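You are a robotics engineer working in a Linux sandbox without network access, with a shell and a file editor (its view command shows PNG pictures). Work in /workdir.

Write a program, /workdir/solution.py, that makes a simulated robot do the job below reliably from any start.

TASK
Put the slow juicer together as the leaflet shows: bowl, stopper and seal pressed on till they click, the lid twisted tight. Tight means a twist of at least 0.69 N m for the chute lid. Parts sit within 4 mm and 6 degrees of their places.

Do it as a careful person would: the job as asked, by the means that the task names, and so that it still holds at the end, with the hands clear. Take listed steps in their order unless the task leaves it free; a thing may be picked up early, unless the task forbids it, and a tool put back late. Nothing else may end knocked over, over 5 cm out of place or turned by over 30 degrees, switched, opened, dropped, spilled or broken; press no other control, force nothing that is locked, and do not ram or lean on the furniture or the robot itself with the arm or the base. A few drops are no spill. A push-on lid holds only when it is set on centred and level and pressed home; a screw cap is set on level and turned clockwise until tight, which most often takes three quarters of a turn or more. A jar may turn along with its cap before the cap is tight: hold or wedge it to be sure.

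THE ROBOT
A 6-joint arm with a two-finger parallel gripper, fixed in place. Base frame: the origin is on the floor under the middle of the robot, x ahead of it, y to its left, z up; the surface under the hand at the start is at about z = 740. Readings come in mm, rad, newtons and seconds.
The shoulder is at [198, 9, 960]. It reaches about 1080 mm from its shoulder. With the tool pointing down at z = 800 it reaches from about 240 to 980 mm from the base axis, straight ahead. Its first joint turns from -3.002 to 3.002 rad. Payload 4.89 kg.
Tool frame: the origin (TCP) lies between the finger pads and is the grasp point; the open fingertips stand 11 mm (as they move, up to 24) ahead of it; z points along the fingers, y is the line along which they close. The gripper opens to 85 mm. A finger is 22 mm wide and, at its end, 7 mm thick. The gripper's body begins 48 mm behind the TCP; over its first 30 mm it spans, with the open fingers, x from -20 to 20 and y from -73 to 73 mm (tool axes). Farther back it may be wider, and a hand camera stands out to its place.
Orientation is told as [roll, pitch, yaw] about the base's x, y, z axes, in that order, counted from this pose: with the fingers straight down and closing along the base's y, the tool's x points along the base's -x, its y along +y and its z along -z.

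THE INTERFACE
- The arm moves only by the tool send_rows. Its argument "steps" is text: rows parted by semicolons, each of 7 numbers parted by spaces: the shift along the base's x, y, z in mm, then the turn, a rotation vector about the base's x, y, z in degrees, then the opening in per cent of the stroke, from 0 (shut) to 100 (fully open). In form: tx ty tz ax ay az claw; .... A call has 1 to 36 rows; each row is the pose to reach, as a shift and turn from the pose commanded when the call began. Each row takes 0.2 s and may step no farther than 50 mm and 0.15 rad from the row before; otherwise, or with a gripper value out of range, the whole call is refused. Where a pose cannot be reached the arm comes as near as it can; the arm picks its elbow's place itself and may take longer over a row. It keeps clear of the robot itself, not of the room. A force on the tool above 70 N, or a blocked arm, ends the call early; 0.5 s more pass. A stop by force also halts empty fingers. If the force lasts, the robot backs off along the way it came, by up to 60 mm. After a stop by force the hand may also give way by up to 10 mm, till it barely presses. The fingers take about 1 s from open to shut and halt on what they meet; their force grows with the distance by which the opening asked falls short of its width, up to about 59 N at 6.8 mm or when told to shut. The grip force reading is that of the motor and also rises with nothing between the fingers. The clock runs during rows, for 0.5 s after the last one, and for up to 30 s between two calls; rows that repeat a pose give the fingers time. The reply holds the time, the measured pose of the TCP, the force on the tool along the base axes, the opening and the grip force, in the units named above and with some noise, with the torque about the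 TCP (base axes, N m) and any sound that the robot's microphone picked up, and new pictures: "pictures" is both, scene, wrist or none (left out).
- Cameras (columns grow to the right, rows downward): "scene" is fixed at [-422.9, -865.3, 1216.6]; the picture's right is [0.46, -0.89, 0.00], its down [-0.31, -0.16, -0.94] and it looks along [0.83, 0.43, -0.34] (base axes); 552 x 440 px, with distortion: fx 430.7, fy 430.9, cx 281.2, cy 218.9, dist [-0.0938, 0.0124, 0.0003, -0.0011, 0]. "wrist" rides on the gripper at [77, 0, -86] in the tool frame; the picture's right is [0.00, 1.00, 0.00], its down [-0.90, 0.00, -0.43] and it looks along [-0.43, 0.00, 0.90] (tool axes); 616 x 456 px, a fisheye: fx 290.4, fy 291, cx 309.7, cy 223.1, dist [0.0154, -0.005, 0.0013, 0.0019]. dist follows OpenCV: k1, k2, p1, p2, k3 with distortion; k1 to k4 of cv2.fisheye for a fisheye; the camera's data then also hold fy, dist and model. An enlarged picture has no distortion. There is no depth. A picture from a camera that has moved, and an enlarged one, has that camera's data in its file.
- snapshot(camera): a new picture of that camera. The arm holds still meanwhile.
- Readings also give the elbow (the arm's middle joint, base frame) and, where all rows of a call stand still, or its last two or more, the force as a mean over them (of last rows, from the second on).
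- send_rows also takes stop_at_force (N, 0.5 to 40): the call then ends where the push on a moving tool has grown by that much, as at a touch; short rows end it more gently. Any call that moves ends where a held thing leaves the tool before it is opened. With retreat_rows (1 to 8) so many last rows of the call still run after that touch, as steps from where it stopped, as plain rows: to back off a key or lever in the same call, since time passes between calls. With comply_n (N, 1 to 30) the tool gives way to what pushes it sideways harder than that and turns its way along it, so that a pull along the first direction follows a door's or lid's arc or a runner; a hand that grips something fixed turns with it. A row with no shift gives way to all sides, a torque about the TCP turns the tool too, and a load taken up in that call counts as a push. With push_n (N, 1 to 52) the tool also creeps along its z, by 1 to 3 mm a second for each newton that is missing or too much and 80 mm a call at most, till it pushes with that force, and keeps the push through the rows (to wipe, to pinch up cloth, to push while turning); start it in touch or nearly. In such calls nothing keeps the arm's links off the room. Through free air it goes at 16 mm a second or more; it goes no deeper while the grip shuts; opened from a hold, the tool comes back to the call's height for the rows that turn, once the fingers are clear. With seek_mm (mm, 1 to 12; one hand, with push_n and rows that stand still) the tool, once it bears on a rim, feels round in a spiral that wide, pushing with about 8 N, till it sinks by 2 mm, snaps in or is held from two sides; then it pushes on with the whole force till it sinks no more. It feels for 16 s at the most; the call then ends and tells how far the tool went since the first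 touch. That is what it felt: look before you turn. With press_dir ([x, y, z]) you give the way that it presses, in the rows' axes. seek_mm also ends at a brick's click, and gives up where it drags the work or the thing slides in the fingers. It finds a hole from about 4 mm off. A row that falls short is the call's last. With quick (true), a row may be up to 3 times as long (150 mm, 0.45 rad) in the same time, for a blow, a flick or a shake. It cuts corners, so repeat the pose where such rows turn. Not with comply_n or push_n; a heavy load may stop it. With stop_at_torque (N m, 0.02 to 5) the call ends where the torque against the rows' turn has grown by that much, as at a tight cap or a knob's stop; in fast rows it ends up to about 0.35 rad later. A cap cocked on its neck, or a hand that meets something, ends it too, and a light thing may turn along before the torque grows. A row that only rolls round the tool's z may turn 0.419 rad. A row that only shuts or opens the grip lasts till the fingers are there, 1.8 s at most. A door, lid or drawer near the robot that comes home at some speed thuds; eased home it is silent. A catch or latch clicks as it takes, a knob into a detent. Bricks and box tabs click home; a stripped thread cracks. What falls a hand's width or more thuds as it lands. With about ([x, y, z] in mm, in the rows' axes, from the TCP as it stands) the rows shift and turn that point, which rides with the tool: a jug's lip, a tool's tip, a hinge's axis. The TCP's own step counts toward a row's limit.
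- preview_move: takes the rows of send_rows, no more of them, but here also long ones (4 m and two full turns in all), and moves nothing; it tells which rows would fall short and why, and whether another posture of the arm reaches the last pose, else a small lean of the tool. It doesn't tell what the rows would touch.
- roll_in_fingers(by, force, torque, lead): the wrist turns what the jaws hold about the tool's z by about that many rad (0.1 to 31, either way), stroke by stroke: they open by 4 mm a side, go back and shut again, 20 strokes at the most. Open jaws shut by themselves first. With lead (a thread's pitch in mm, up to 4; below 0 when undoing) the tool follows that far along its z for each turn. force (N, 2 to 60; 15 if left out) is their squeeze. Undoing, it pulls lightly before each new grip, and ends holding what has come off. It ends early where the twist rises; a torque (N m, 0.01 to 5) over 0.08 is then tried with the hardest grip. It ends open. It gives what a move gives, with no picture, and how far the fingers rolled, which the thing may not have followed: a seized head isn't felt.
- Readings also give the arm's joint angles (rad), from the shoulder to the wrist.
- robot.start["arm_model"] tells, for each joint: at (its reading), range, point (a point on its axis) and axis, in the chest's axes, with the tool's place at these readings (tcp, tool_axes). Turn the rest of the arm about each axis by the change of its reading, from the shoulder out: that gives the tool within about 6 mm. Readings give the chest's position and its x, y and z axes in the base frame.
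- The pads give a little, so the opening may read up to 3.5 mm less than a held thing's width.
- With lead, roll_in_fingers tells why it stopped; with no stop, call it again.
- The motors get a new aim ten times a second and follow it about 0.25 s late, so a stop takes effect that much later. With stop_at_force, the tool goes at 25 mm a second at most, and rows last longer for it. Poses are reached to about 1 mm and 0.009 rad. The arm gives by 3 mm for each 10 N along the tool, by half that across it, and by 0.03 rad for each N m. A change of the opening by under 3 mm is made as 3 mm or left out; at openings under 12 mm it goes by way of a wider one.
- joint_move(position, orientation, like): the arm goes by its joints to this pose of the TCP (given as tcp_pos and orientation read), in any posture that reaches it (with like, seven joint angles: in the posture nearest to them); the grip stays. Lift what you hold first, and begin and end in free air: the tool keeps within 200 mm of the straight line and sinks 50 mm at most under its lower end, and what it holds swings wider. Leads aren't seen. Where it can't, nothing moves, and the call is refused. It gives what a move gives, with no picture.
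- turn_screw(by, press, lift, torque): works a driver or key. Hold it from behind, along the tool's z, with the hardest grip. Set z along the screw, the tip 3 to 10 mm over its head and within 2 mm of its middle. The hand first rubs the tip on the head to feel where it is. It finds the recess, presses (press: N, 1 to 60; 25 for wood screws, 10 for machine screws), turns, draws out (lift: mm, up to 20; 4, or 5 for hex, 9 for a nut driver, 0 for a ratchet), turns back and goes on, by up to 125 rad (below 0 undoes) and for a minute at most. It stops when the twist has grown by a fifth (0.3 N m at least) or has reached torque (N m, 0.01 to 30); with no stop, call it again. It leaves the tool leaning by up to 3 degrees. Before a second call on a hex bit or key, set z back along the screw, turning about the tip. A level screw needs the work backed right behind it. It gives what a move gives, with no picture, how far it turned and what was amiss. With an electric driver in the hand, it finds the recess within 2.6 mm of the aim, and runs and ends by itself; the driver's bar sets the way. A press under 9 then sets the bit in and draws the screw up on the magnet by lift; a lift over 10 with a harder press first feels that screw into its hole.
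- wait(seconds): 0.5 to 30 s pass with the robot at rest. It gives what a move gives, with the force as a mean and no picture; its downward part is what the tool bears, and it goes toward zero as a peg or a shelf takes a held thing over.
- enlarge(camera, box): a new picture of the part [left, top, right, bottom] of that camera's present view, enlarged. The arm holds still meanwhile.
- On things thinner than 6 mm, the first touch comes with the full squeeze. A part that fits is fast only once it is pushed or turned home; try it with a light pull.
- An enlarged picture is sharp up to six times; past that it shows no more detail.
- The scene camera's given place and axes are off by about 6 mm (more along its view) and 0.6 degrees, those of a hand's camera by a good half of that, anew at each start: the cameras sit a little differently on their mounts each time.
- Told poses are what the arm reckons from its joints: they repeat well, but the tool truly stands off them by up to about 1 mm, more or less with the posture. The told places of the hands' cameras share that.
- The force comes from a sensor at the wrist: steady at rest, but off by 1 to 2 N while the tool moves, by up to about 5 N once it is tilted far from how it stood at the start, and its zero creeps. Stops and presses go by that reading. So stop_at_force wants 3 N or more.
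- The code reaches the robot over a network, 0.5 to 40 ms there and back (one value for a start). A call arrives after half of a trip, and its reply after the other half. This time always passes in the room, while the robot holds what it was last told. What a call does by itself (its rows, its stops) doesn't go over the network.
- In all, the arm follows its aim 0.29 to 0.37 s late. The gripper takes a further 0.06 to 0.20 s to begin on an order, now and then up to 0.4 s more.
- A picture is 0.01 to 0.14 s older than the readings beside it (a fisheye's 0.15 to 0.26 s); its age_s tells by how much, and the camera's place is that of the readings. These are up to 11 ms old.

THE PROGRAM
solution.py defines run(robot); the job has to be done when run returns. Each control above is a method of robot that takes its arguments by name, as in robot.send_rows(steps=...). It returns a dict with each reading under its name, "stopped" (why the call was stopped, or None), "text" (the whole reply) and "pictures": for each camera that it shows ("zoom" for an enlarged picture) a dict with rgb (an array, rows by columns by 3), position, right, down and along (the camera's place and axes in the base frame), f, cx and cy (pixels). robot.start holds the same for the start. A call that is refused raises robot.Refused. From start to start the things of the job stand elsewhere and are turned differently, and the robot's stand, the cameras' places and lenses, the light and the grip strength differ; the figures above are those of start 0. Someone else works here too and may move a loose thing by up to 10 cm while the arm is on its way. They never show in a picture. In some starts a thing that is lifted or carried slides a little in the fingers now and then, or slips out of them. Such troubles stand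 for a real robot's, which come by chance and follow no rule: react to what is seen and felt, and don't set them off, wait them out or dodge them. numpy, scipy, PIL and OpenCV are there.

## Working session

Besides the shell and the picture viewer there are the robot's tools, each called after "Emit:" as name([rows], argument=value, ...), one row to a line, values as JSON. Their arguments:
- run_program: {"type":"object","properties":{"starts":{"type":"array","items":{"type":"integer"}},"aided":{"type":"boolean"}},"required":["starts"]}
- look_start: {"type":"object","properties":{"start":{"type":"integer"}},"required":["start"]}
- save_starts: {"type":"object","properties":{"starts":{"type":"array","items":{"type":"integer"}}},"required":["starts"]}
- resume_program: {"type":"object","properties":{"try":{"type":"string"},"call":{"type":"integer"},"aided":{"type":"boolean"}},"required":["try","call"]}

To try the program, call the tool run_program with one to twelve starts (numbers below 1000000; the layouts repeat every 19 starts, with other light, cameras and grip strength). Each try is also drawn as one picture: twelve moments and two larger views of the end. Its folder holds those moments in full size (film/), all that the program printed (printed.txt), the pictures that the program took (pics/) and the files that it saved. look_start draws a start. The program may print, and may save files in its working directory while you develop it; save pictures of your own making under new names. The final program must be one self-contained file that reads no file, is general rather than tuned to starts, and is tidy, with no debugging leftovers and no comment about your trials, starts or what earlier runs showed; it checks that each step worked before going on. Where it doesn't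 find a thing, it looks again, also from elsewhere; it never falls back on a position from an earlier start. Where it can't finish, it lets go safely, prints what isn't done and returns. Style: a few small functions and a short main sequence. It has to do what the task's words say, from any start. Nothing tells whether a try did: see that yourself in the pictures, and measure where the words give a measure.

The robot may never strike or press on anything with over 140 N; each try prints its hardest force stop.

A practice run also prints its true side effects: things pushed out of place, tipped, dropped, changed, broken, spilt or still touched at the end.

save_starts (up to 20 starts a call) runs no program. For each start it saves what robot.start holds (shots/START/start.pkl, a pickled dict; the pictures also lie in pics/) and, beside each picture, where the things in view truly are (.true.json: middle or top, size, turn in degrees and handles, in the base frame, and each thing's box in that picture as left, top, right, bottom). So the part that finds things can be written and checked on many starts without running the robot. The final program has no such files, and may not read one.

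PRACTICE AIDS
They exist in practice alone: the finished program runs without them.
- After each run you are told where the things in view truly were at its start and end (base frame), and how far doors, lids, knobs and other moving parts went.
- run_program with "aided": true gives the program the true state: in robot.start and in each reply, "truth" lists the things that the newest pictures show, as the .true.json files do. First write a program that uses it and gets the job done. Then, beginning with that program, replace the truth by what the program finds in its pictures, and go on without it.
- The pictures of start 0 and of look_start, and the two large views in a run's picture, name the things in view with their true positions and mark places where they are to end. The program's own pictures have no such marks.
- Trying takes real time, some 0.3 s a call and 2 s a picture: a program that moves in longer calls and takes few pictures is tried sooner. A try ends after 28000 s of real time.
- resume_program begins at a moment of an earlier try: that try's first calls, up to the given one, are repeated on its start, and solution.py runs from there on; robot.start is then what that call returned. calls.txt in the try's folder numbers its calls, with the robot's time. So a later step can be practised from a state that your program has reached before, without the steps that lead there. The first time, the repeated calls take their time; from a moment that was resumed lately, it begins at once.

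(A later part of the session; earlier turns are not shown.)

```bash
cd /workdir && ls && wc -l src/* dev/* && cat src/1_vision.py
```

```text
__pycache__
build.sh
dev
pics
runs
shots
solution.py
src
start0
  379 src/1_vision.py
  236 src/2_arm.py
   55 src/3_find.py
   97 src/4_parts.py
  146 src/5_job.py
   58 dev/base.py
   24 dev/e1.py
   15 dev/e2.py
   14 dev/e3.py
   10 dev/grid.py
   25 dev/log.py
   29 dev/meas.py
   41 dev/viz.py
 1129 total
"""Assembles the slow juicer in the order of its leaflet.

Every part is found, and measured again in the fingers, by fitting its known
outline to enlarged pictures of the hand camera. Lengths are in mm, angles in
degrees, poses are 4 x 4 matrices.
"""
import itertools
from dataclasses import dataclass

import cv2
import numpy as np
from scipy.optimize import least_squares
from scipy.spatial.transform import Rotation

TABLE = 740.0
X, Y, Z = np.eye(3)


# ---------------------------------------------------------------- geometry

def shift(x=0.0, y=0.0, z=0.0):
    pose = np.eye(4)
    pose[:3, 3] = x, y, z
    return pose


def turn(vector):
    """The pose that turns by a rotation vector given in degrees."""
    pose = np.eye(4)
    pose[:3, :3] = cv2.Rodrigues(np.radians(np.asarray(vector, float)))[0]
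    return pose


def turn_of(pose):
    return Rotation.from_matrix(pose[:3, :3]).as_rotvec(degrees=True)


def nudge(six):
    return shift(*six[:3]) @ turn(six[3:])


def carry(pose, points):
    return points @ pose[:3, :3].T + pose[:3, 3]


def unit(vectors):
    return vectors / (np.linalg.norm(vectors, axis=-1, keepdims=True) + 1e-9)


def heading(vector):
    return np.degrees(np.arctan2(vector[1], vector[0]))


def angle_between(a, b):
    return np.degrees(np.arccos(np.clip(unit(a) @ unit(b), -1, 1)))


def wrap(angle):
    return (angle + 180) % 360 - 180


def grid(*axes):
    return np.stack(np.meshgrid(*axes, indexing="ij"), -1).reshape(-1, len(axes))


def span(half, step):
    return np.arange(-int(half / step), int(half / step) + 1) * step


inv, norm = np.linalg.inv, np.linalg.norm


# ------------------------------------------------------------------ shapes

def ring(radius, z, x=0.0, y=0.0, arc=(0, 360)):
    """Points on a level circle, each with its tangent (n x 6)."""
    count = max(8, int((12 + radius) * (arc[1] - arc[0]) / 360))
    a = np.radians(np.linspace(*arc, count, endpoint=False) + 1)
    return np.c_[x + radius * np.cos(a), y + radius * np.sin(a), z + 0 * a,
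                 -np.sin(a), np.cos(a), 0 * a]


def line(a, b):
    """Points on a straight edge, each with its tangent (n x 6)."""
    a, b = np.array(a, float), np.array(b, float)
    count = max(2, int(norm(b - a) / 3.5))
    steps = (np.arange(count)[:, None] + 0.5) / count
    return np.c_[a + steps * (b - a), np.tile(unit(b - a), (count, 1))]


class Shape:
    """A turned body, given as coloured (radius, height) outlines, with further edges."""

    def __init__(self, *outlines, extra=()):
        self.solid = np.zeros((700, 300), np.uint8)
        self.walls, self.sides, self.patches, corners = [], [], [], {}
        for colour, numbers in outlines:
            outline = np.reshape(numbers, (-1, 2)).astype(float)
            if colour != "clear":
                cv2.fillPoly(self.solid, [np.int32(outline * 4 + [0, 8])], 1)
            for a, b in zip(outline, np.roll(outline, -1, axis=0)):
                self.walls.append((a, b))
                if a[0] > 0:
                    corners[tuple(a)] = ring(*a)
                if abs(b[1] - a[1]) > 5 and min(a[0], b[0]) > 0:
                    self.sides.append((a, b))
                if norm(b - a) > 3.5 and max(a[0], b[0]) > 0:
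                    self.patches.append((colour, ring(*(a + b) / 2)[::3, :3]))
        self.solid = cv2.erode(self.solid, np.ones((3, 3), np.uint8))
        self.round = Shape(*outlines) if len(extra) else self
        self.rims = np.vstack([*corners.values(), *extra])
        self.radius, self.height = np.max(list(corners), axis=0)
        self.hull = np.vstack([self.rims[::4, :3], ring(self.radius, 0)[::4, :3]])

    def distance(self, points):
        """How far these points, given in the shape's frame, are from its surface."""
        a, b = np.transpose(self.walls, (1, 0, 2))
        offset = np.c_[np.hypot(points[:, 0], points[:, 1]), points[:, 2]][:, None] - a
        share = np.clip((offset * (b - a)).sum(-1) / ((b - a) ** 2).sum(-1), 0, 1)
        return norm(offset - share[..., None] * (b - a), axis=-1).min(axis=1)

    def shows(self, points, eye):
        """Which of these points the body itself does not hide from the eye."""
        depth = np.geomspace(0.6, 2.2 * max(self.radius, self.height / 2), 110)
        ray = points[:, None] + unit(eye - points)[:, None] * depth[:, None]
        rows = np.clip(ray[..., 2] * 4 + 8, 0, 699).astype(int)
        cols = np.clip(np.hypot(ray[..., 0], ray[..., 1]) * 4, 0, 299).astype(int)
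        return ~self.solid[rows, cols].any(axis=1)

    def edges(self, eye):
        """The rims and silhouettes that are seen from the eye."""
        found = [self.rims]
        for (r0, z0), (r1, z1) in self.sides:
            cosine = (r0 + (r1 - r0) / (z1 - z0) * (eye[2] - z0)) / (np.hypot(*eye[:2]) + 1e-6)
            for sign in (1, -1) if abs(cosine) < 0.9 else ():
                a = np.arctan2(eye[1], eye[0]) + sign * np.arccos(cosine)
                way = np.array([np.cos(a), np.sin(a), 0])
                found.append(line(r0 * way + z0 * Z, r1 * way + z1 * Z))
        found = np.vstack(found)
        return found[self.shows(found[:, :3], eye)]


def mat_rings():
    for s, radius in itertools.product((1, -1), (35.85, 37.9)):
        yield ring(radius, 12.9, s * 100.9, arc=(-90 * s - 30, -90 * s + 210))


def mat_edges():
    yield from mat_rings()
    for s in (1, -1):
        for t in (1, -1):
            start = {(1, 1): 0, (-1, 1): 90, (-1, -1): 180, (1, -1): 270}[s, t]
            yield ring(40, 6, s * 103, t * 20, arc=(start, start + 90))
            yield line((s * 20, t * 60, 6), (s * 103, t * 60, 6))
        yield line((s * 143, -20, 6), (s * 143, 20, 6))


def bowl_edges():
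    yield from (ring(11.2, 26, 84.5), ring(8.7, 26, 84.5), line((-94, -15, 21), (-94, 15, 21)))
    for s in (1, -1):
        yield from (line((-92, s * 17, 21), (-60, s * 17, 21)), line((60, s * 10, 9), (76, s * 10, 9)))


TUMBLER = [0, 0, 32.8, 0, 33.7, 70, 30.8, 70, 29.8, 4, 0, 4]
MOTOR_BODY = [("red", [0, 8, 57.9, 8, 51, 90, 55.9, 108, 0, 108]),
              ("dark", [0, 108, 55.9, 108, 55.9, 114, 19.5, 114, 19.5, 118, 17, 120.8, 0, 120.8])]
SHAPES = {
    "body": Shape(*MOTOR_BODY),
    "motor": Shape(*MOTOR_BODY, extra=list(mat_rings())),
    "mat": Shape(*MOTOR_BODY, extra=list(mat_edges())),
    "cup": Shape(("grey", TUMBLER)),
    "beaker": Shape(("clear", TUMBLER)),
    "sieve": Shape(("green", [24.5, 0, 27, 0, 29.5, 14, 34.9, 14, 34.9, 28, 31.8, 28, 31.8, 17.5,
                              26.8, 14, 24.5, 3]), ("white", [0, 0, 24.5, 0, 24.5, 3, 0, 3])),
    "bowl": Shape(("dark", [20, 0, 55.9, 0, 55.9, 6, 20, 6]),
                  ("clear", [52.9, 6, 55.9, 6, 55.9, 52, 52.9, 52]), extra=list(bowl_edges())),
    "seal": Shape(("white", [7, 0, 24, 0, 24, 3, 13, 3, 13, 14, 7, 14])),
    "stopper": Shape(("green", [0, 0, 5.2, 0, 6.4, 2, 6.4, 14, 10.9, 14, 10.9, 28, 0, 28])),
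    "frame": Shape(("dark", [47.3, 52, 51.6, 52, 51.6, 60, 47.3, 60]),
                   ("dark", [43.7, 0, 51.6, 0, 51.6, 6, 43.7, 6])),
    "basket": Shape(("brown", [41.6, 57, 44.7, 57, 44.7, 73, 41.6, 73]),
                    ("grey", [32.7, 5, 35.4, 5, 44.7, 57, 41.6, 57]),
                    ("brown", [24.9, 0, 35.4, 0, 35.4, 5, 24.9, 5])),
    "auger": Shape(("brown", [0, 0, 26, 0, 13.9, 44.4, 0, 44.4]),
                   ("white", [0, 44.4, 6.9, 44.4, 6.9, 59.6, 0, 59.6])),
    "lid": Shape(("dark", [57, 0, 60.2, 0, 60.2, 7.5, 57, 7.5]),
                 ("clear", [57, 7.5, 60.2, 7.5, 60.2, 40, 58, 44, 22, 44, 22, 97, 19, 97, 19, 41,
                            57, 41])),
    "hopper": Shape(("red", [23, 0, 26, 0, 26, 14, 29, 15, 45.8, 34.3, 45.8, 44, 42.7, 44,
                             42.7, 34.3, 25, 16.3, 19, 16.3, 19, 14, 23, 14])),
    "pusher": Shape(("dark", [0, 0, 18, 0, 18, 50, 23.4, 50, 23.4, 54, 11, 54, 11, 78, 13.8, 78,
                              13.8, 88, 0, 90])),
}


# ---------------------------------------------------------------- pictures

def camera_pose(picture):
    pose = shift(*picture["position"])
    pose[:3, :3] = Rotation.from_matrix(
        np.c_[picture["right"], picture["down"], picture["along"]]).as_matrix()
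    return pose


def to_pixels(lens, points):
    """Projects points given in the camera's frame."""
    xy, z = points[..., :2], points[..., 2:]
    if lens.get("model") == "fisheye":
        r = norm(xy, axis=-1, keepdims=True) + 1e-6
        a = np.arctan2(r, z)
        xy = xy / r * a * np.polyval([*lens["dist"][::-1], 1], a * a)
    else:
        xy = xy / np.maximum(z, 1)
        if lens.get("model") == "radial":
            r2 = np.minimum((xy * xy).sum(-1, keepdims=True), 2)
            xy = xy * (1 + lens["dist"][0] * r2 + lens["dist"][1] * r2 * r2)
    return xy * [lens["f"], lens.get("fy", lens["f"])] + [lens["cx"], lens["cy"]]


def sample(image, pixels, border=cv2.BORDER_CONSTANT):
    where = np.ascontiguousarray(pixels, np.float32)
    return np.concatenate([cv2.remap(image, where[i:i + 30000], None, cv2.INTER_LINEAR,
                                     borderMode=border) for i in range(0, len(where), 30000)])


class View:
    """A picture with its camera; `hand` is the tool's pose and opening at that time."""

    def __init__(self, picture, correction=np.eye(4), hand=None):
        self.lens, self.hand, self.blurred = picture, hand, {}
        self.pose = camera_pose(picture) @ correction
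        self.size = np.array(picture["rgb"].shape[1::-1])
        self.tone = cv2.GaussianBlur(np.sqrt(picture["rgb"].astype(np.float32)), (0, 0), 1.1)
        dx, dy = (cv2.Sobel(self.tone, -1, i, 1 - i) / 8 for i in (1, 0))
        power = (dx * dx + dy * dy).sum(-1)
        self.noise = max(np.sqrt(np.percentile(power, 40)), 0.015)
        self.slant = np.dstack([(dx * dx - dy * dy).sum(-1), 2 * (dx * dy).sum(-1)])
        self.slant /= (power + np.float32(3 * self.noise) ** 2)[..., None]

    def pixels(self, points):
        return to_pixels(self.lens, carry(inv(self.pose), points))

    def scale(self, point):
        """Pixels to the mm at this point."""
        return self.lens["f"] / norm(point - self.pose[:3, 3])

    def shows(self, points):
        """Which points lie inside the picture and not behind the hand."""
        pixels = self.pixels(points)
        inside = ((pixels > 3) & (pixels < self.size - 4)).all(axis=1)
        if self.hand is None:
            return inside
        tool, width = self.hand
        steps = np.linspace(0, 1, 40)[:, None, None]
        eye, ends = carry(inv(tool), self.pose[:3, 3]), carry(inv(tool), points)
        ends = eye + (ends - eye) * np.minimum(1, 115 / np.maximum(ends[:, 2:] - eye[2], 1))
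        x, y, z = np.abs(eye + steps * (ends - eye) + 200 * Z).transpose(2, 0, 1)
        back = 200 + tip_reach(width) - z
        finger = (back > -2) & (x < 13) & (y > width / 2 - 1.5) & (y < width / 2 + 10)
        links = (back > 36) & (x < 21) & (y < 75) & (y > width / 2 - 0.7 * (back - 34))
        return inside & ~(finger | links | ((z < 153) & (x < 22) & (y < 75))).any(axis=0)

    def edges(self, shape, pose):
        edges = shape.edges(carry(inv(pose), self.pose[:3, 3]))
        return edges[self.shows(carry(pose, edges[:, :3]))]

    def normals(self, edges, pose):
        pixels = self.pixels(carry(pose, edges[:, :3]))
        along = unit(self.pixels(carry(pose, edges[:, :3] + 0.1 * edges[:, 3:])) - pixels)
        return pixels, along[:, ::-1] * [-1, 1]

    def agreement(self, edges, poses, blur):
        """For each pose, how well the picture's edges run along the shape's (up to 1)."""
        if len(edges) < 12:
            return np.zeros(len(poses))
        sigma = round(2 * blur * self.scale(poses[len(poses) // 2, :3, 3])) / 2
        if sigma not in self.blurred:
            self.blurred[sigma] = cv2.GaussianBlur(self.slant, (0, 0), sigma + 0.1)
        n = self.normals(edges, poses[len(poses) // 2])[1]
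        wanted = np.c_[n[:, 0] ** 2 - n[:, 1] ** 2, 2 * n[:, 0] * n[:, 1]]
        local = (inv(self.pose) @ poses).astype(np.float32)
        points = edges[:, :3].astype(np.float32) @ local[:, :3, :3].transpose(0, 2, 1)
        seen = sample(self.blurred[sigma], to_pixels(self.lens, points + local[:, None, :3, 3]))
        return (seen * wanted).sum(-1).mean(-1)

    def match(self, edges, pose, reach):
        """The picture's edge within `reach` mm of each model point: where, and how trusty."""
        pixels, normals = self.normals(edges, pose)
        scale = self.scale(carry(pose, edges[:, :3]).mean(axis=0))
        steps = span(max(2.0, reach * scale) + 1, 0.5)
        across = pixels[:, None] + steps[:, None] * normals[:, None]
        along = (normals[:, ::-1] * [-1, 1])[:, None]
        tone = sum(sample(self.tone, across + k * along, cv2.BORDER_REPLICATE) for k in (-3, -1, 1, 3))
        slope, steps = norm(tone[:, 2:] - tone[:, :-2], axis=2) / 4, steps[1:-1]
        best = (slope * (1 - 0.5 * (steps / steps[-1]) ** 2))[:, 1:-1].argmax(axis=1) + 1
        a, b, c = (slope[np.arange(len(best)), best + k] for k in (-1, 0, 1))
        offset = steps[best] + 0.25 * np.clip((c - a) / (2 * b - a - c + 1e-6), -2, 2)
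        trust = (b >= np.maximum(a, c)) * b ** 2 / (b ** 2 + (4 * self.noise) ** 2)
        return pixels + offset[:, None] * normals, normals * (trust / scale)[:, None]

    def colour_share(self, shape, pose, wood):
        """How much of the shape has its own colours here, as set against the table's wood."""
        eye, hits = carry(inv(pose), self.pose[:3, 3]), []
        for colour, points in shape.patches:
            points = carry(pose, points)[shape.shows(points, eye) & self.shows(carry(pose, points))]
            if len(points):
                seen = sample(self.tone, self.pixels(points)[None])[0] ** 2
                r, g, b = np.log((seen + 2) / wood).T
                plain = (r - b < -0.13) & (r - g > -0.42)
                hits.extend({"green": r - g < -0.42, "red": r - g > 0.4,
                             "brown": (r - b > 0.08) & (np.abs(r - g) < 0.4),
                             "dark": plain & (g < 0), "grey": plain & (g < 0),
                             "white": plain & (g > -0.1), "clear": plain & (g > -0.3)}[colour])
        return np.mean(hits) if hits else 0.0

    def rating(self, shape, pose, wood):
        """How well the shape at this pose fits the picture, in edges and colours (up to 1)."""
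        edges = self.edges(shape, pose)
        whole = len(edges) / len(shape.edges(carry(inv(pose), self.pose[:3, 3])))
        colours = min(1.0, 0.3 + self.colour_share(shape, pose, wood))
        return self.agreement(edges, pose[None], 0)[0] * colours * min(1.0, whole / 0.6)


def tip_reach(width):
    """How far the fingertips stand ahead of the TCP at this opening."""
    return np.interp(width, [0, 22, 42, 68, 85], [23.6, 23.9, 22.2, 17, 11])


def best_of(view, shape, poses, blur):
    """Of these poses, the one that agrees best with the picture."""
    edges = view.edges(shape, poses[len(poses) // 2])
    edges = edges[::1 + len(edges) * len(poses) // 1500000]
    return poses[view.agreement(edges, poses, blur).argmax()]


def best_turned(view, shape, pose, turns, offsets, blur):
    """The best of the pose's turns about the vertical, each shifted by each level offset."""
    upright, best = shift(*pose[:3, 3]), []
    for angle in turns:
        poses = slid(upright @ turn(angle * Z) @ inv(upright) @ pose, offsets)
        scores = view.agreement(view.edges(shape, poses[len(poses) // 2]), poses, blur)
        best.append((scores.max(), poses[scores.argmax()]))
    return max(best, key=lambda found: found[0])[1]


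def slid(pose, offsets):
    """The pose shifted by each of these level offsets."""
    poses = np.tile(pose, (len(offsets), 1, 1))
    poses[:, :2, 3] += offsets
    return poses


def fit_edges(views, shape, model, size, reaches, poses=None):
    """Fits model(x), which gives the shape's pose for each view, to the views' edges."""
    x = np.zeros(size)
    for reach in reaches:
        seen = []
        for i, (view, pose) in enumerate(zip(views, poses or model(x))):
            edges = view.edges(shape, pose)
            if len(edges) >= 12:
                seen.append((i, edges[:, :3], *view.match(edges, pose, reach)))

        def misses(x):
            trial = model(x)
            off = np.concatenate([((views[i].pixels(carry(trial[i], points)) - found) * weight).sum(1)
                                  for i, points, found, weight in seen] + [[0]]) * 3 / reach
            return np.r_[off / (1 + off * off) ** 0.3, x]
        x, poses = least_squares(misses, x, max_nfev=15).x, None
    return x


def refine(views, shape, pose, slack, axes=None, reaches=(1.6, 0.9, 0.6, 0.6)):
    """The pose fitted closely; `slack` is its freedom along and about `axes`."""
    axes = shift(*pose[:3, 3]) if axes is None else axes
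    inner = inv(axes) @ pose

    def model(x):
        return [axes @ nudge(x * slack) @ inner] * len(views)
    return model(fit_edges(views, shape, model, 6, reaches))[0]
```

```bash
cd /workdir && cat src/2_arm.py src/3_find.py
```

```text
# ------------------------------------------------------- the arm and the room

DOWN = turn(180 * Y)
SHOULDER = np.array([60.0, 0.0, 960.0])
UPPER_ARM, FOREARM, WRIST_SIDE, WRIST_LINK, WRIST_TO_TCP = 425, 392, 134, 100, 242
STROKE = 85.0


def arm_posture(tools):
    """For tool poses: whether the arm gets there, its last joint's angle, balls round its links."""
    ahead, along = -tools[:, :3, 0], tools[:, :3, 2]
    wrist = tools[:, :3, 3] - WRIST_TO_TCP * along
    out = wrist - SHOULDER
    radius = np.hypot(out[:, 0], out[:, 1])
    swing = np.arctan2(out[:, 1], out[:, 0]) - np.arcsin(np.minimum(1, WRIST_SIDE / radius))
    side = np.c_[-np.sin(swing), np.cos(swing), 0 * swing]
    link = unit(np.cross(along, side))
    knuckle = wrist - WRIST_LINK * link
    chord = knuckle - WRIST_SIDE * side - SHOULDER
    length = norm(chord, axis=1, keepdims=True)
    cosine = np.clip((UPPER_ARM ** 2 + length ** 2 - FOREARM ** 2) / (2 * UPPER_ARM * length), -1, 1)
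    elbow = SHOULDER + UPPER_ARM * (cosine * chord + np.sqrt(1 - cosine ** 2) * np.cross(chord, side)) / length
    roll = np.degrees(np.arctan2((np.cross(link, ahead) * along).sum(1), (link * ahead).sum(1)))
    reached = ((length[:, 0] < UPPER_ARM + FOREARM - 14) & (length[:, 0] > 230) & (radius > 290)
               & (np.abs((along * side).sum(1)) < 0.9) & (np.abs(roll) < 167))
    links = [(SHOULDER + 138 * side, elbow + 138 * side, 7, 62), (elbow + 138 * side, elbow, 3, 65),
             (elbow, SHOULDER + chord, 9, 46), (SHOULDER + chord - 20 * side, knuckle, 4, 48),
             (knuckle - 20 * link, wrist, 4, 48), (wrist - 20 * along, wrist + 130 * along, 7, 42)]
    balls = [np.c_[a + (b - a) * t, np.full(len(tools), r)]
             for a, b, count, r in links for t in np.linspace(0, 1, count)]
    return reached, roll, np.stack(balls, axis=1)


def hand_balls(width):
    """Balls (x, y, z, radius) round the gripper and its camera, in the tool's frame."""
    tip, half = tip_reach(width), width / 2
    balls = [(82, 0, -95, 21), (55, 0, -110, 12), (-46, 0, -92, 20), (-46, 0, -112, 20), (0, 0, -70, 22)]
    for s in (1, -1):
        balls += [(x, s * (half + 3.5), tip - back, 3.6) for x in (-7.5, 0, 7.5) for back in (3.6, 11, 20, 30)]
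        balls += [(0, s * (half + 14), tip - 48, 16), (0, s * (half / 2 + 36), tip / 2 - 56, 17),
                  (0, s * 55, -70, 18), (0, s * 25, -70, 22)]
    return np.array(balls, float)


class Room:
    """Where the juicer and the parts were last seen, and how much space that leaves."""

    def __init__(self):
        self.motor = self.wood = None
        self.parts = {}

    def gap(self, points, skip=()):
        """Distance from each point to the nearest thing."""
        gap = points[:, 2] - TABLE
        if self.motor is None:
            return gap - 170
        x, y, z = carry(inv(self.motor), points).T
        walls = np.minimum(x + 385, 470 - y)
        leaflet = np.max([0.88 * (240 - y) + 0.47 * z, z - 268, -113 - x, x - 313], axis=0)
        clutter = np.maximum(540 - x, z - 340)
        mat = np.max([np.abs(x) - 143, np.abs(y) - 60, z - 10], axis=0)
        gap = np.min([gap, walls, leaflet, clutter, mat], axis=0)
        things = [("body", self.motor), ("pusher", self.motor @ shift(z=72))]
        things += [(name, pose) for name, pose in self.parts.items() if name not in skip]
        if "bowl" in self.parts and "bowl" not in skip:
            things += [("seal", self.parts["bowl"] @ shift(x, 0, 12)) for x in (-80, 76)]
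        for name, pose in things:
            shape, local = SHAPES[name], carry(inv(pose), points)
            near = norm(local - shape.height / 2 * Z, axis=1) < gap + shape.radius + shape.height / 2
            gap[near] = np.minimum(gap[near], shape.distance(local[near]))
        return gap

    def clearance(self, tools, balls, skip=()):
        """For tool poses, the least space round arm and hand; very low where out of reach."""
        reached, _, links = arm_posture(tools)
        centres = balls[:, :3] @ tools[:, :3, :3].transpose(0, 2, 1) + tools[:, None, :3, 3]
        hand = np.dstack([centres, np.tile(balls[:, 3], (len(tools), 1))])
        every = np.concatenate([hand, links], axis=1)[reached]
        space = np.full(len(tools), -1000.0)
        if reached.any():
            gaps = self.gap(every[..., :3].reshape(-1, 3), skip).reshape(every.shape[:2])
            space[reached] = (gaps - every[..., 3]).min(axis=1)
        return space


def lean_and_yaw(tool):
    """The tool's lean (a level rotation vector) and its yaw, counted on as the last joint turns."""
    along = tool[:3, 2]
    lean = unit(np.cross(-Z, along)) * angle_between(-Z, along)
    yaw = heading(-(turn(-lean) @ tool)[:3, 0])
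    about = heading(tool[:3, 3] - SHOULDER) - 12 - arm_posture(tool[None])[1][0]
    return np.r_[lean[:2], about + wrap(yaw - about)]


def route(stations, step):
    """Poses about `step` mm apart through the stations, eased at each of them."""
    keys, poses = [np.r_[pose[:3, 3], lean_and_yaw(pose)] for pose in stations], []
    for a, b in zip(keys, keys[1:]):
        count = max(norm(b[:3] - a[:3]), 6 * norm(b[3:] - a[3:])) / step
        for t in np.linspace(0, 1, int(1.4 * count) + 2)[1:]:
            key = a + (b - a) * (t - 0.4 * np.sin(2 * np.pi * t) / (2 * np.pi))
            poses.append(shift(*key[:3]) @ turn([*key[3:5], 0]) @ turn(key[5] * Z) @ DOWN)
    return np.array(poses)


def drawn_in(tool):
    """The pose itself or, if it is too far off, the nearest one toward the arm's base."""
    inward = unit((SHOULDER - tool[:3, 3]) * [1, 1, 0])
    tries = slid(tool, np.arange(0, 300, 10)[:, None] * inward[:2])
    return tries[arm_posture(tries)[0].argmax()]


class Mishap(Exception):
    """A step did not go as meant; it is tried again after a fresh look."""


@dataclass
class Load:
    """The part in the fingers: its pose in the tool's frame and the opening it was taken at."""
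    name: str
    pose: np.ndarray
    width: float


class Hand:
    """Moves the tool, works the fingers and takes pictures."""

    def __init__(self, robot, room):
        self.robot, self.room = robot, room
        self.read(robot.start)
        self.opening = STROKE
        self.lens = robot.start["pictures"]["wrist"]
        self.mount = inv(self.pose) @ camera_pose(self.lens)
        self.correction = np.eye(4)
        self.load = None

    def read(self, reply):
        self.reply, self.width = reply, reply["width"]
        self.pose = shift(*reply["tcp_pos"])
        self.pose[:3, :3] = Rotation.from_euler("xyz", reply["orientation"]).as_matrix() @ DOWN[:3, :3]
        return reply

    def follow(self, poses, **options):
        """Runs through the poses; tells whether it got to the end without a stop."""
        for first in range(0, len(poses), 36):
            rows = [[*(pose[:3, 3] - self.pose[:3, 3]), *turn_of(pose @ inv(self.pose)),
                     100 * self.opening / STROKE] for pose in poses[first:first + 36]]
            text = "; ".join(" ".join(f"{value:.2f}" for value in row) for row in rows)
            stopped = self.read(self.robot.send_rows(steps=text, **options))["stopped"]
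            if self.load and self.width < self.load.width - 2.5:
                raise Mishap(f"the {self.load.name} has left the fingers")
            if stopped:
                return False
        return True

    def glide(self, goal, step=25, **options):
        """Goes straight to the goal."""
        poses = route([self.pose, goal], step)
        return self.follow([*poses, poses[-1]], **options)

    def settle(self, goal):
        """Goes to a goal nearby and works off what the arm falls short by."""
        for _ in range(3):
            miss = max(norm(goal[:3, 3] - self.pose[:3, 3]), norm(turn_of(goal @ inv(self.pose))))
            if miss < 0.25 or not self.glide(goal, 15):
                break

    def fingers(self, opening):
        self.opening = float(np.clip(opening, 0, STROKE))
        self.follow([self.pose] * 3)

    def balls(self):
        balls = hand_balls(self.width)
        if self.load:
            points = carry(self.load.pose, SHAPES[self.load.name].hull)
            balls = np.vstack([balls, np.c_[points, np.full(len(points), 3)]])
        return balls

    def plan(self, goal):
        """Stations of the lowest way to the goal that keeps clear of everything."""
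        ways, balls = [[self.pose, goal]], self.balls()
        for height in np.arange(max(min(self.pose[2, 3], goal[2, 3]), TABLE + 120), 1300, 35):
            up, over = (drawn_in(shift(z=max(0, height - end[2, 3])) @ end) for end in (self.pose, goal))
            ways.append([self.pose, up, over, goal])
        rated = []
        for way in ways:
            poses = route(way, 25)
            space = self.room.clearance(np.array([self.pose, *poses]), balls)
            away = [norm(poses[:, :2, 3] - end[:2, 3], axis=1) for end in (self.pose, goal)]
            wanted = np.min([25 + 0 * away[0], space[0] - 3 + away[0] / 4, space[-1] - 3 + away[1] / 4], axis=0)
            lowest = (poses[:, 2, :3] @ balls[:, :3].T - balls[:, 3]).min(axis=1) + poses[:, 2, 3]
            low = lowest - TABLE - np.minimum(105, 2 * np.minimum(*away) - 20)
            rated.append(min((space[1:] - wanted).min(), low.min()))
            if rated[-1] >= 0:
                break
        return ways[int(np.argmax(rated))]

    def travel(self, goal):
        """Goes to the goal round whatever is in the way."""
        poses = route(self.plan(goal), 30 if self.load else 42)
        if not self.follow([*poses, poses[-1]]):
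            raise Mishap(self.reply["stopped"])

    def picture(self, points):
        """An enlarged picture that holds these points."""
        pixels = to_pixels(self.lens, carry(inv(self.pose @ self.mount), points))
        size = np.array(self.lens["rgb"].shape[1::-1])
        low = np.clip(pixels.min(axis=0) - 4, 0, size - 40)
        high = np.clip(pixels.max(axis=0) + 4, low + 39, size - 1)
        picture = self.robot.enlarge(camera="wrist", box=[int(v) for v in (*low, *high)])["pictures"]["zoom"]
        return View(picture, self.correction, (camera_pose(picture) @ inv(self.mount), self.width))

    def picture_round(self, centre, radius):
        across = (self.pose @ self.mount)[:3, :2]
        return self.picture(centre + radius * np.vstack([across.T, -across.T]))

    def face(self, centre, distance, yaw=None, pitch=5):
        """Goes where the camera has a free view of this spot."""
        yaw = heading(centre - SHOULDER) if yaw is None else yaw
        choices = grid(span(180, 20), np.arange(-45, 16, 10), [1, 1.2, 1.45, 1.8])
        sight = turn(-10 * Y)[:3, 2] * distance
        tools = np.array([shift(*centre) @ turn((yaw + a) * Z) @ turn(b * Y) @ DOWN
                          @ shift(*-(self.mount[:3, 3] + c * sight)) for a, b, c in choices])
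        eyes = (tools @ self.mount)[:, :3, 3]
        rays = centre + unit(eyes - centre)[:, None] * np.linspace(100, distance, 8)[:, None]
        free = self.room.gap(rays.reshape(-1, 3)).reshape(len(tools), -1).min(axis=1)
        space = self.room.clearance(tools, self.balls())
        cost = (np.abs(choices[:, 0]) / 8 + np.abs(choices[:, 1] - pitch) + 50 * choices[:, 2]
                + 10 * np.maximum(0, 30 - space) + 2 * np.maximum(0, 30 - free))
        self.travel(tools[cost.argmin()])

    def look(self, centre, radius, distance, yaw=None, pitch=5):
        self.face(centre, distance, yaw, pitch)
        return self.picture_round(centre, radius)


# ---------------------------------------------------------- finding the juicer

def spot_motor(picture):
    """Roughly where the red motor with its dark top stands in the scene camera's picture."""
    view = View(picture)
    r, g, b = np.moveaxis(view.tone ** 2 + 2, 2, 0)
    spots = grid(span(1100, 8), span(1100, 8), [TABLE])
    right, ahead = view.pose[:3, 0], unit(view.pose[:3, 2] * [1, 1, 0])

    def share(mask, offsets):
        return sample(mask.astype(np.float32), view.pixels(spots[:, None] + offsets)).mean(axis=1)
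    red = share(r > 2.3 * g, [s * right + z * Z - 25 * ahead for s in (-40, 0, 40) for z in (35, 60, 85)])
    dark = share(r < 1.4 * b, [s * right + 114 * Z for s in (-35, 35)])
    likely = spots[np.argsort(-red - dark / 2)[:150]]
    return best_of(view, SHAPES["body"], slid(shift(z=TABLE), likely[:, :2]), 3)


def fit_motor(view, rough):
    """The motor's pose in a view from above: x toward the juice side, y away from its lettering."""
    pose = best_turned(view, SHAPES["mat"], rough, np.arange(0, 180, 3), grid(span(72, 4), span(72, 4)), 3)
    pose = best_turned(view, SHAPES["mat"], pose, span(3, 0.5), grid(span(5, 1), span(5, 1)), 1)
    lettering = grid(np.r_[-110:-80, 80:100], np.r_[-54:-45], [8])

    def brightness(pose):
        return np.percentile(sample(view.tone, view.pixels(carry(pose, lettering))[None]), 90)
    return max(pose, pose @ turn(180 * Z), key=brightness)


def calibrate(views, pose):
    """Fits both the motor's pose and the camera's seat on the hand to views from all round."""
    seat_slack, pose_slack = np.array([3, 3, 3, 0.4, 0.4, 0.4]), np.array([5, 5, 0, 0, 0, 2])

    def model(x):
        seat, moved = inv(nudge(x[:6] * seat_slack)), pose @ nudge(x[6:] * pose_slack)
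        return [view.pose @ seat @ inv(view.pose) @ moved for view in views]

    def alone(view):
        offsets = grid(span(16, 1), span(16, 1))
        rough = best_of(view, SHAPES["mat"], slid(pose, offsets), 1.5)
        return refine([view], SHAPES["mat"], rough, [3, 3, 4, 0.4, 0.4, 1], reaches=(4, 3, 2, 1.5))
    first = fit_edges(views, SHAPES["mat"], model, 12, (2, 2, 1.5), [alone(view) for view in views])
    x = fit_edges(views, SHAPES["motor"], model, 12, (1.2, 0.9, 0.7), model(first))
    return nudge(x[:6] * seat_slack), pose @ nudge(x[6:] * pose_slack)


def find_juicer(hand, room):
    rough = spot_motor(hand.robot.start["pictures"]["scene"])
    room.motor = fit_motor(hand.look(carry(rough, 60 * Z), 190, 400), rough)
    views, facing = [], heading(room.motor[:3, 1])
    for x, yaw, pitch in ((0, 0, -25), (-120, 0, 5), (120, 0, 5), (0, 80, 5), (0, 150, 5), (0, -100, -15)):
        hand.face(carry(room.motor, x * X + 60 * Z), 280, facing + yaw, pitch)
        views.append(hand.picture(carry(room.motor, SHAPES["motor"].hull)))
    hand.correction, room.motor = calibrate(views, room.motor)
```

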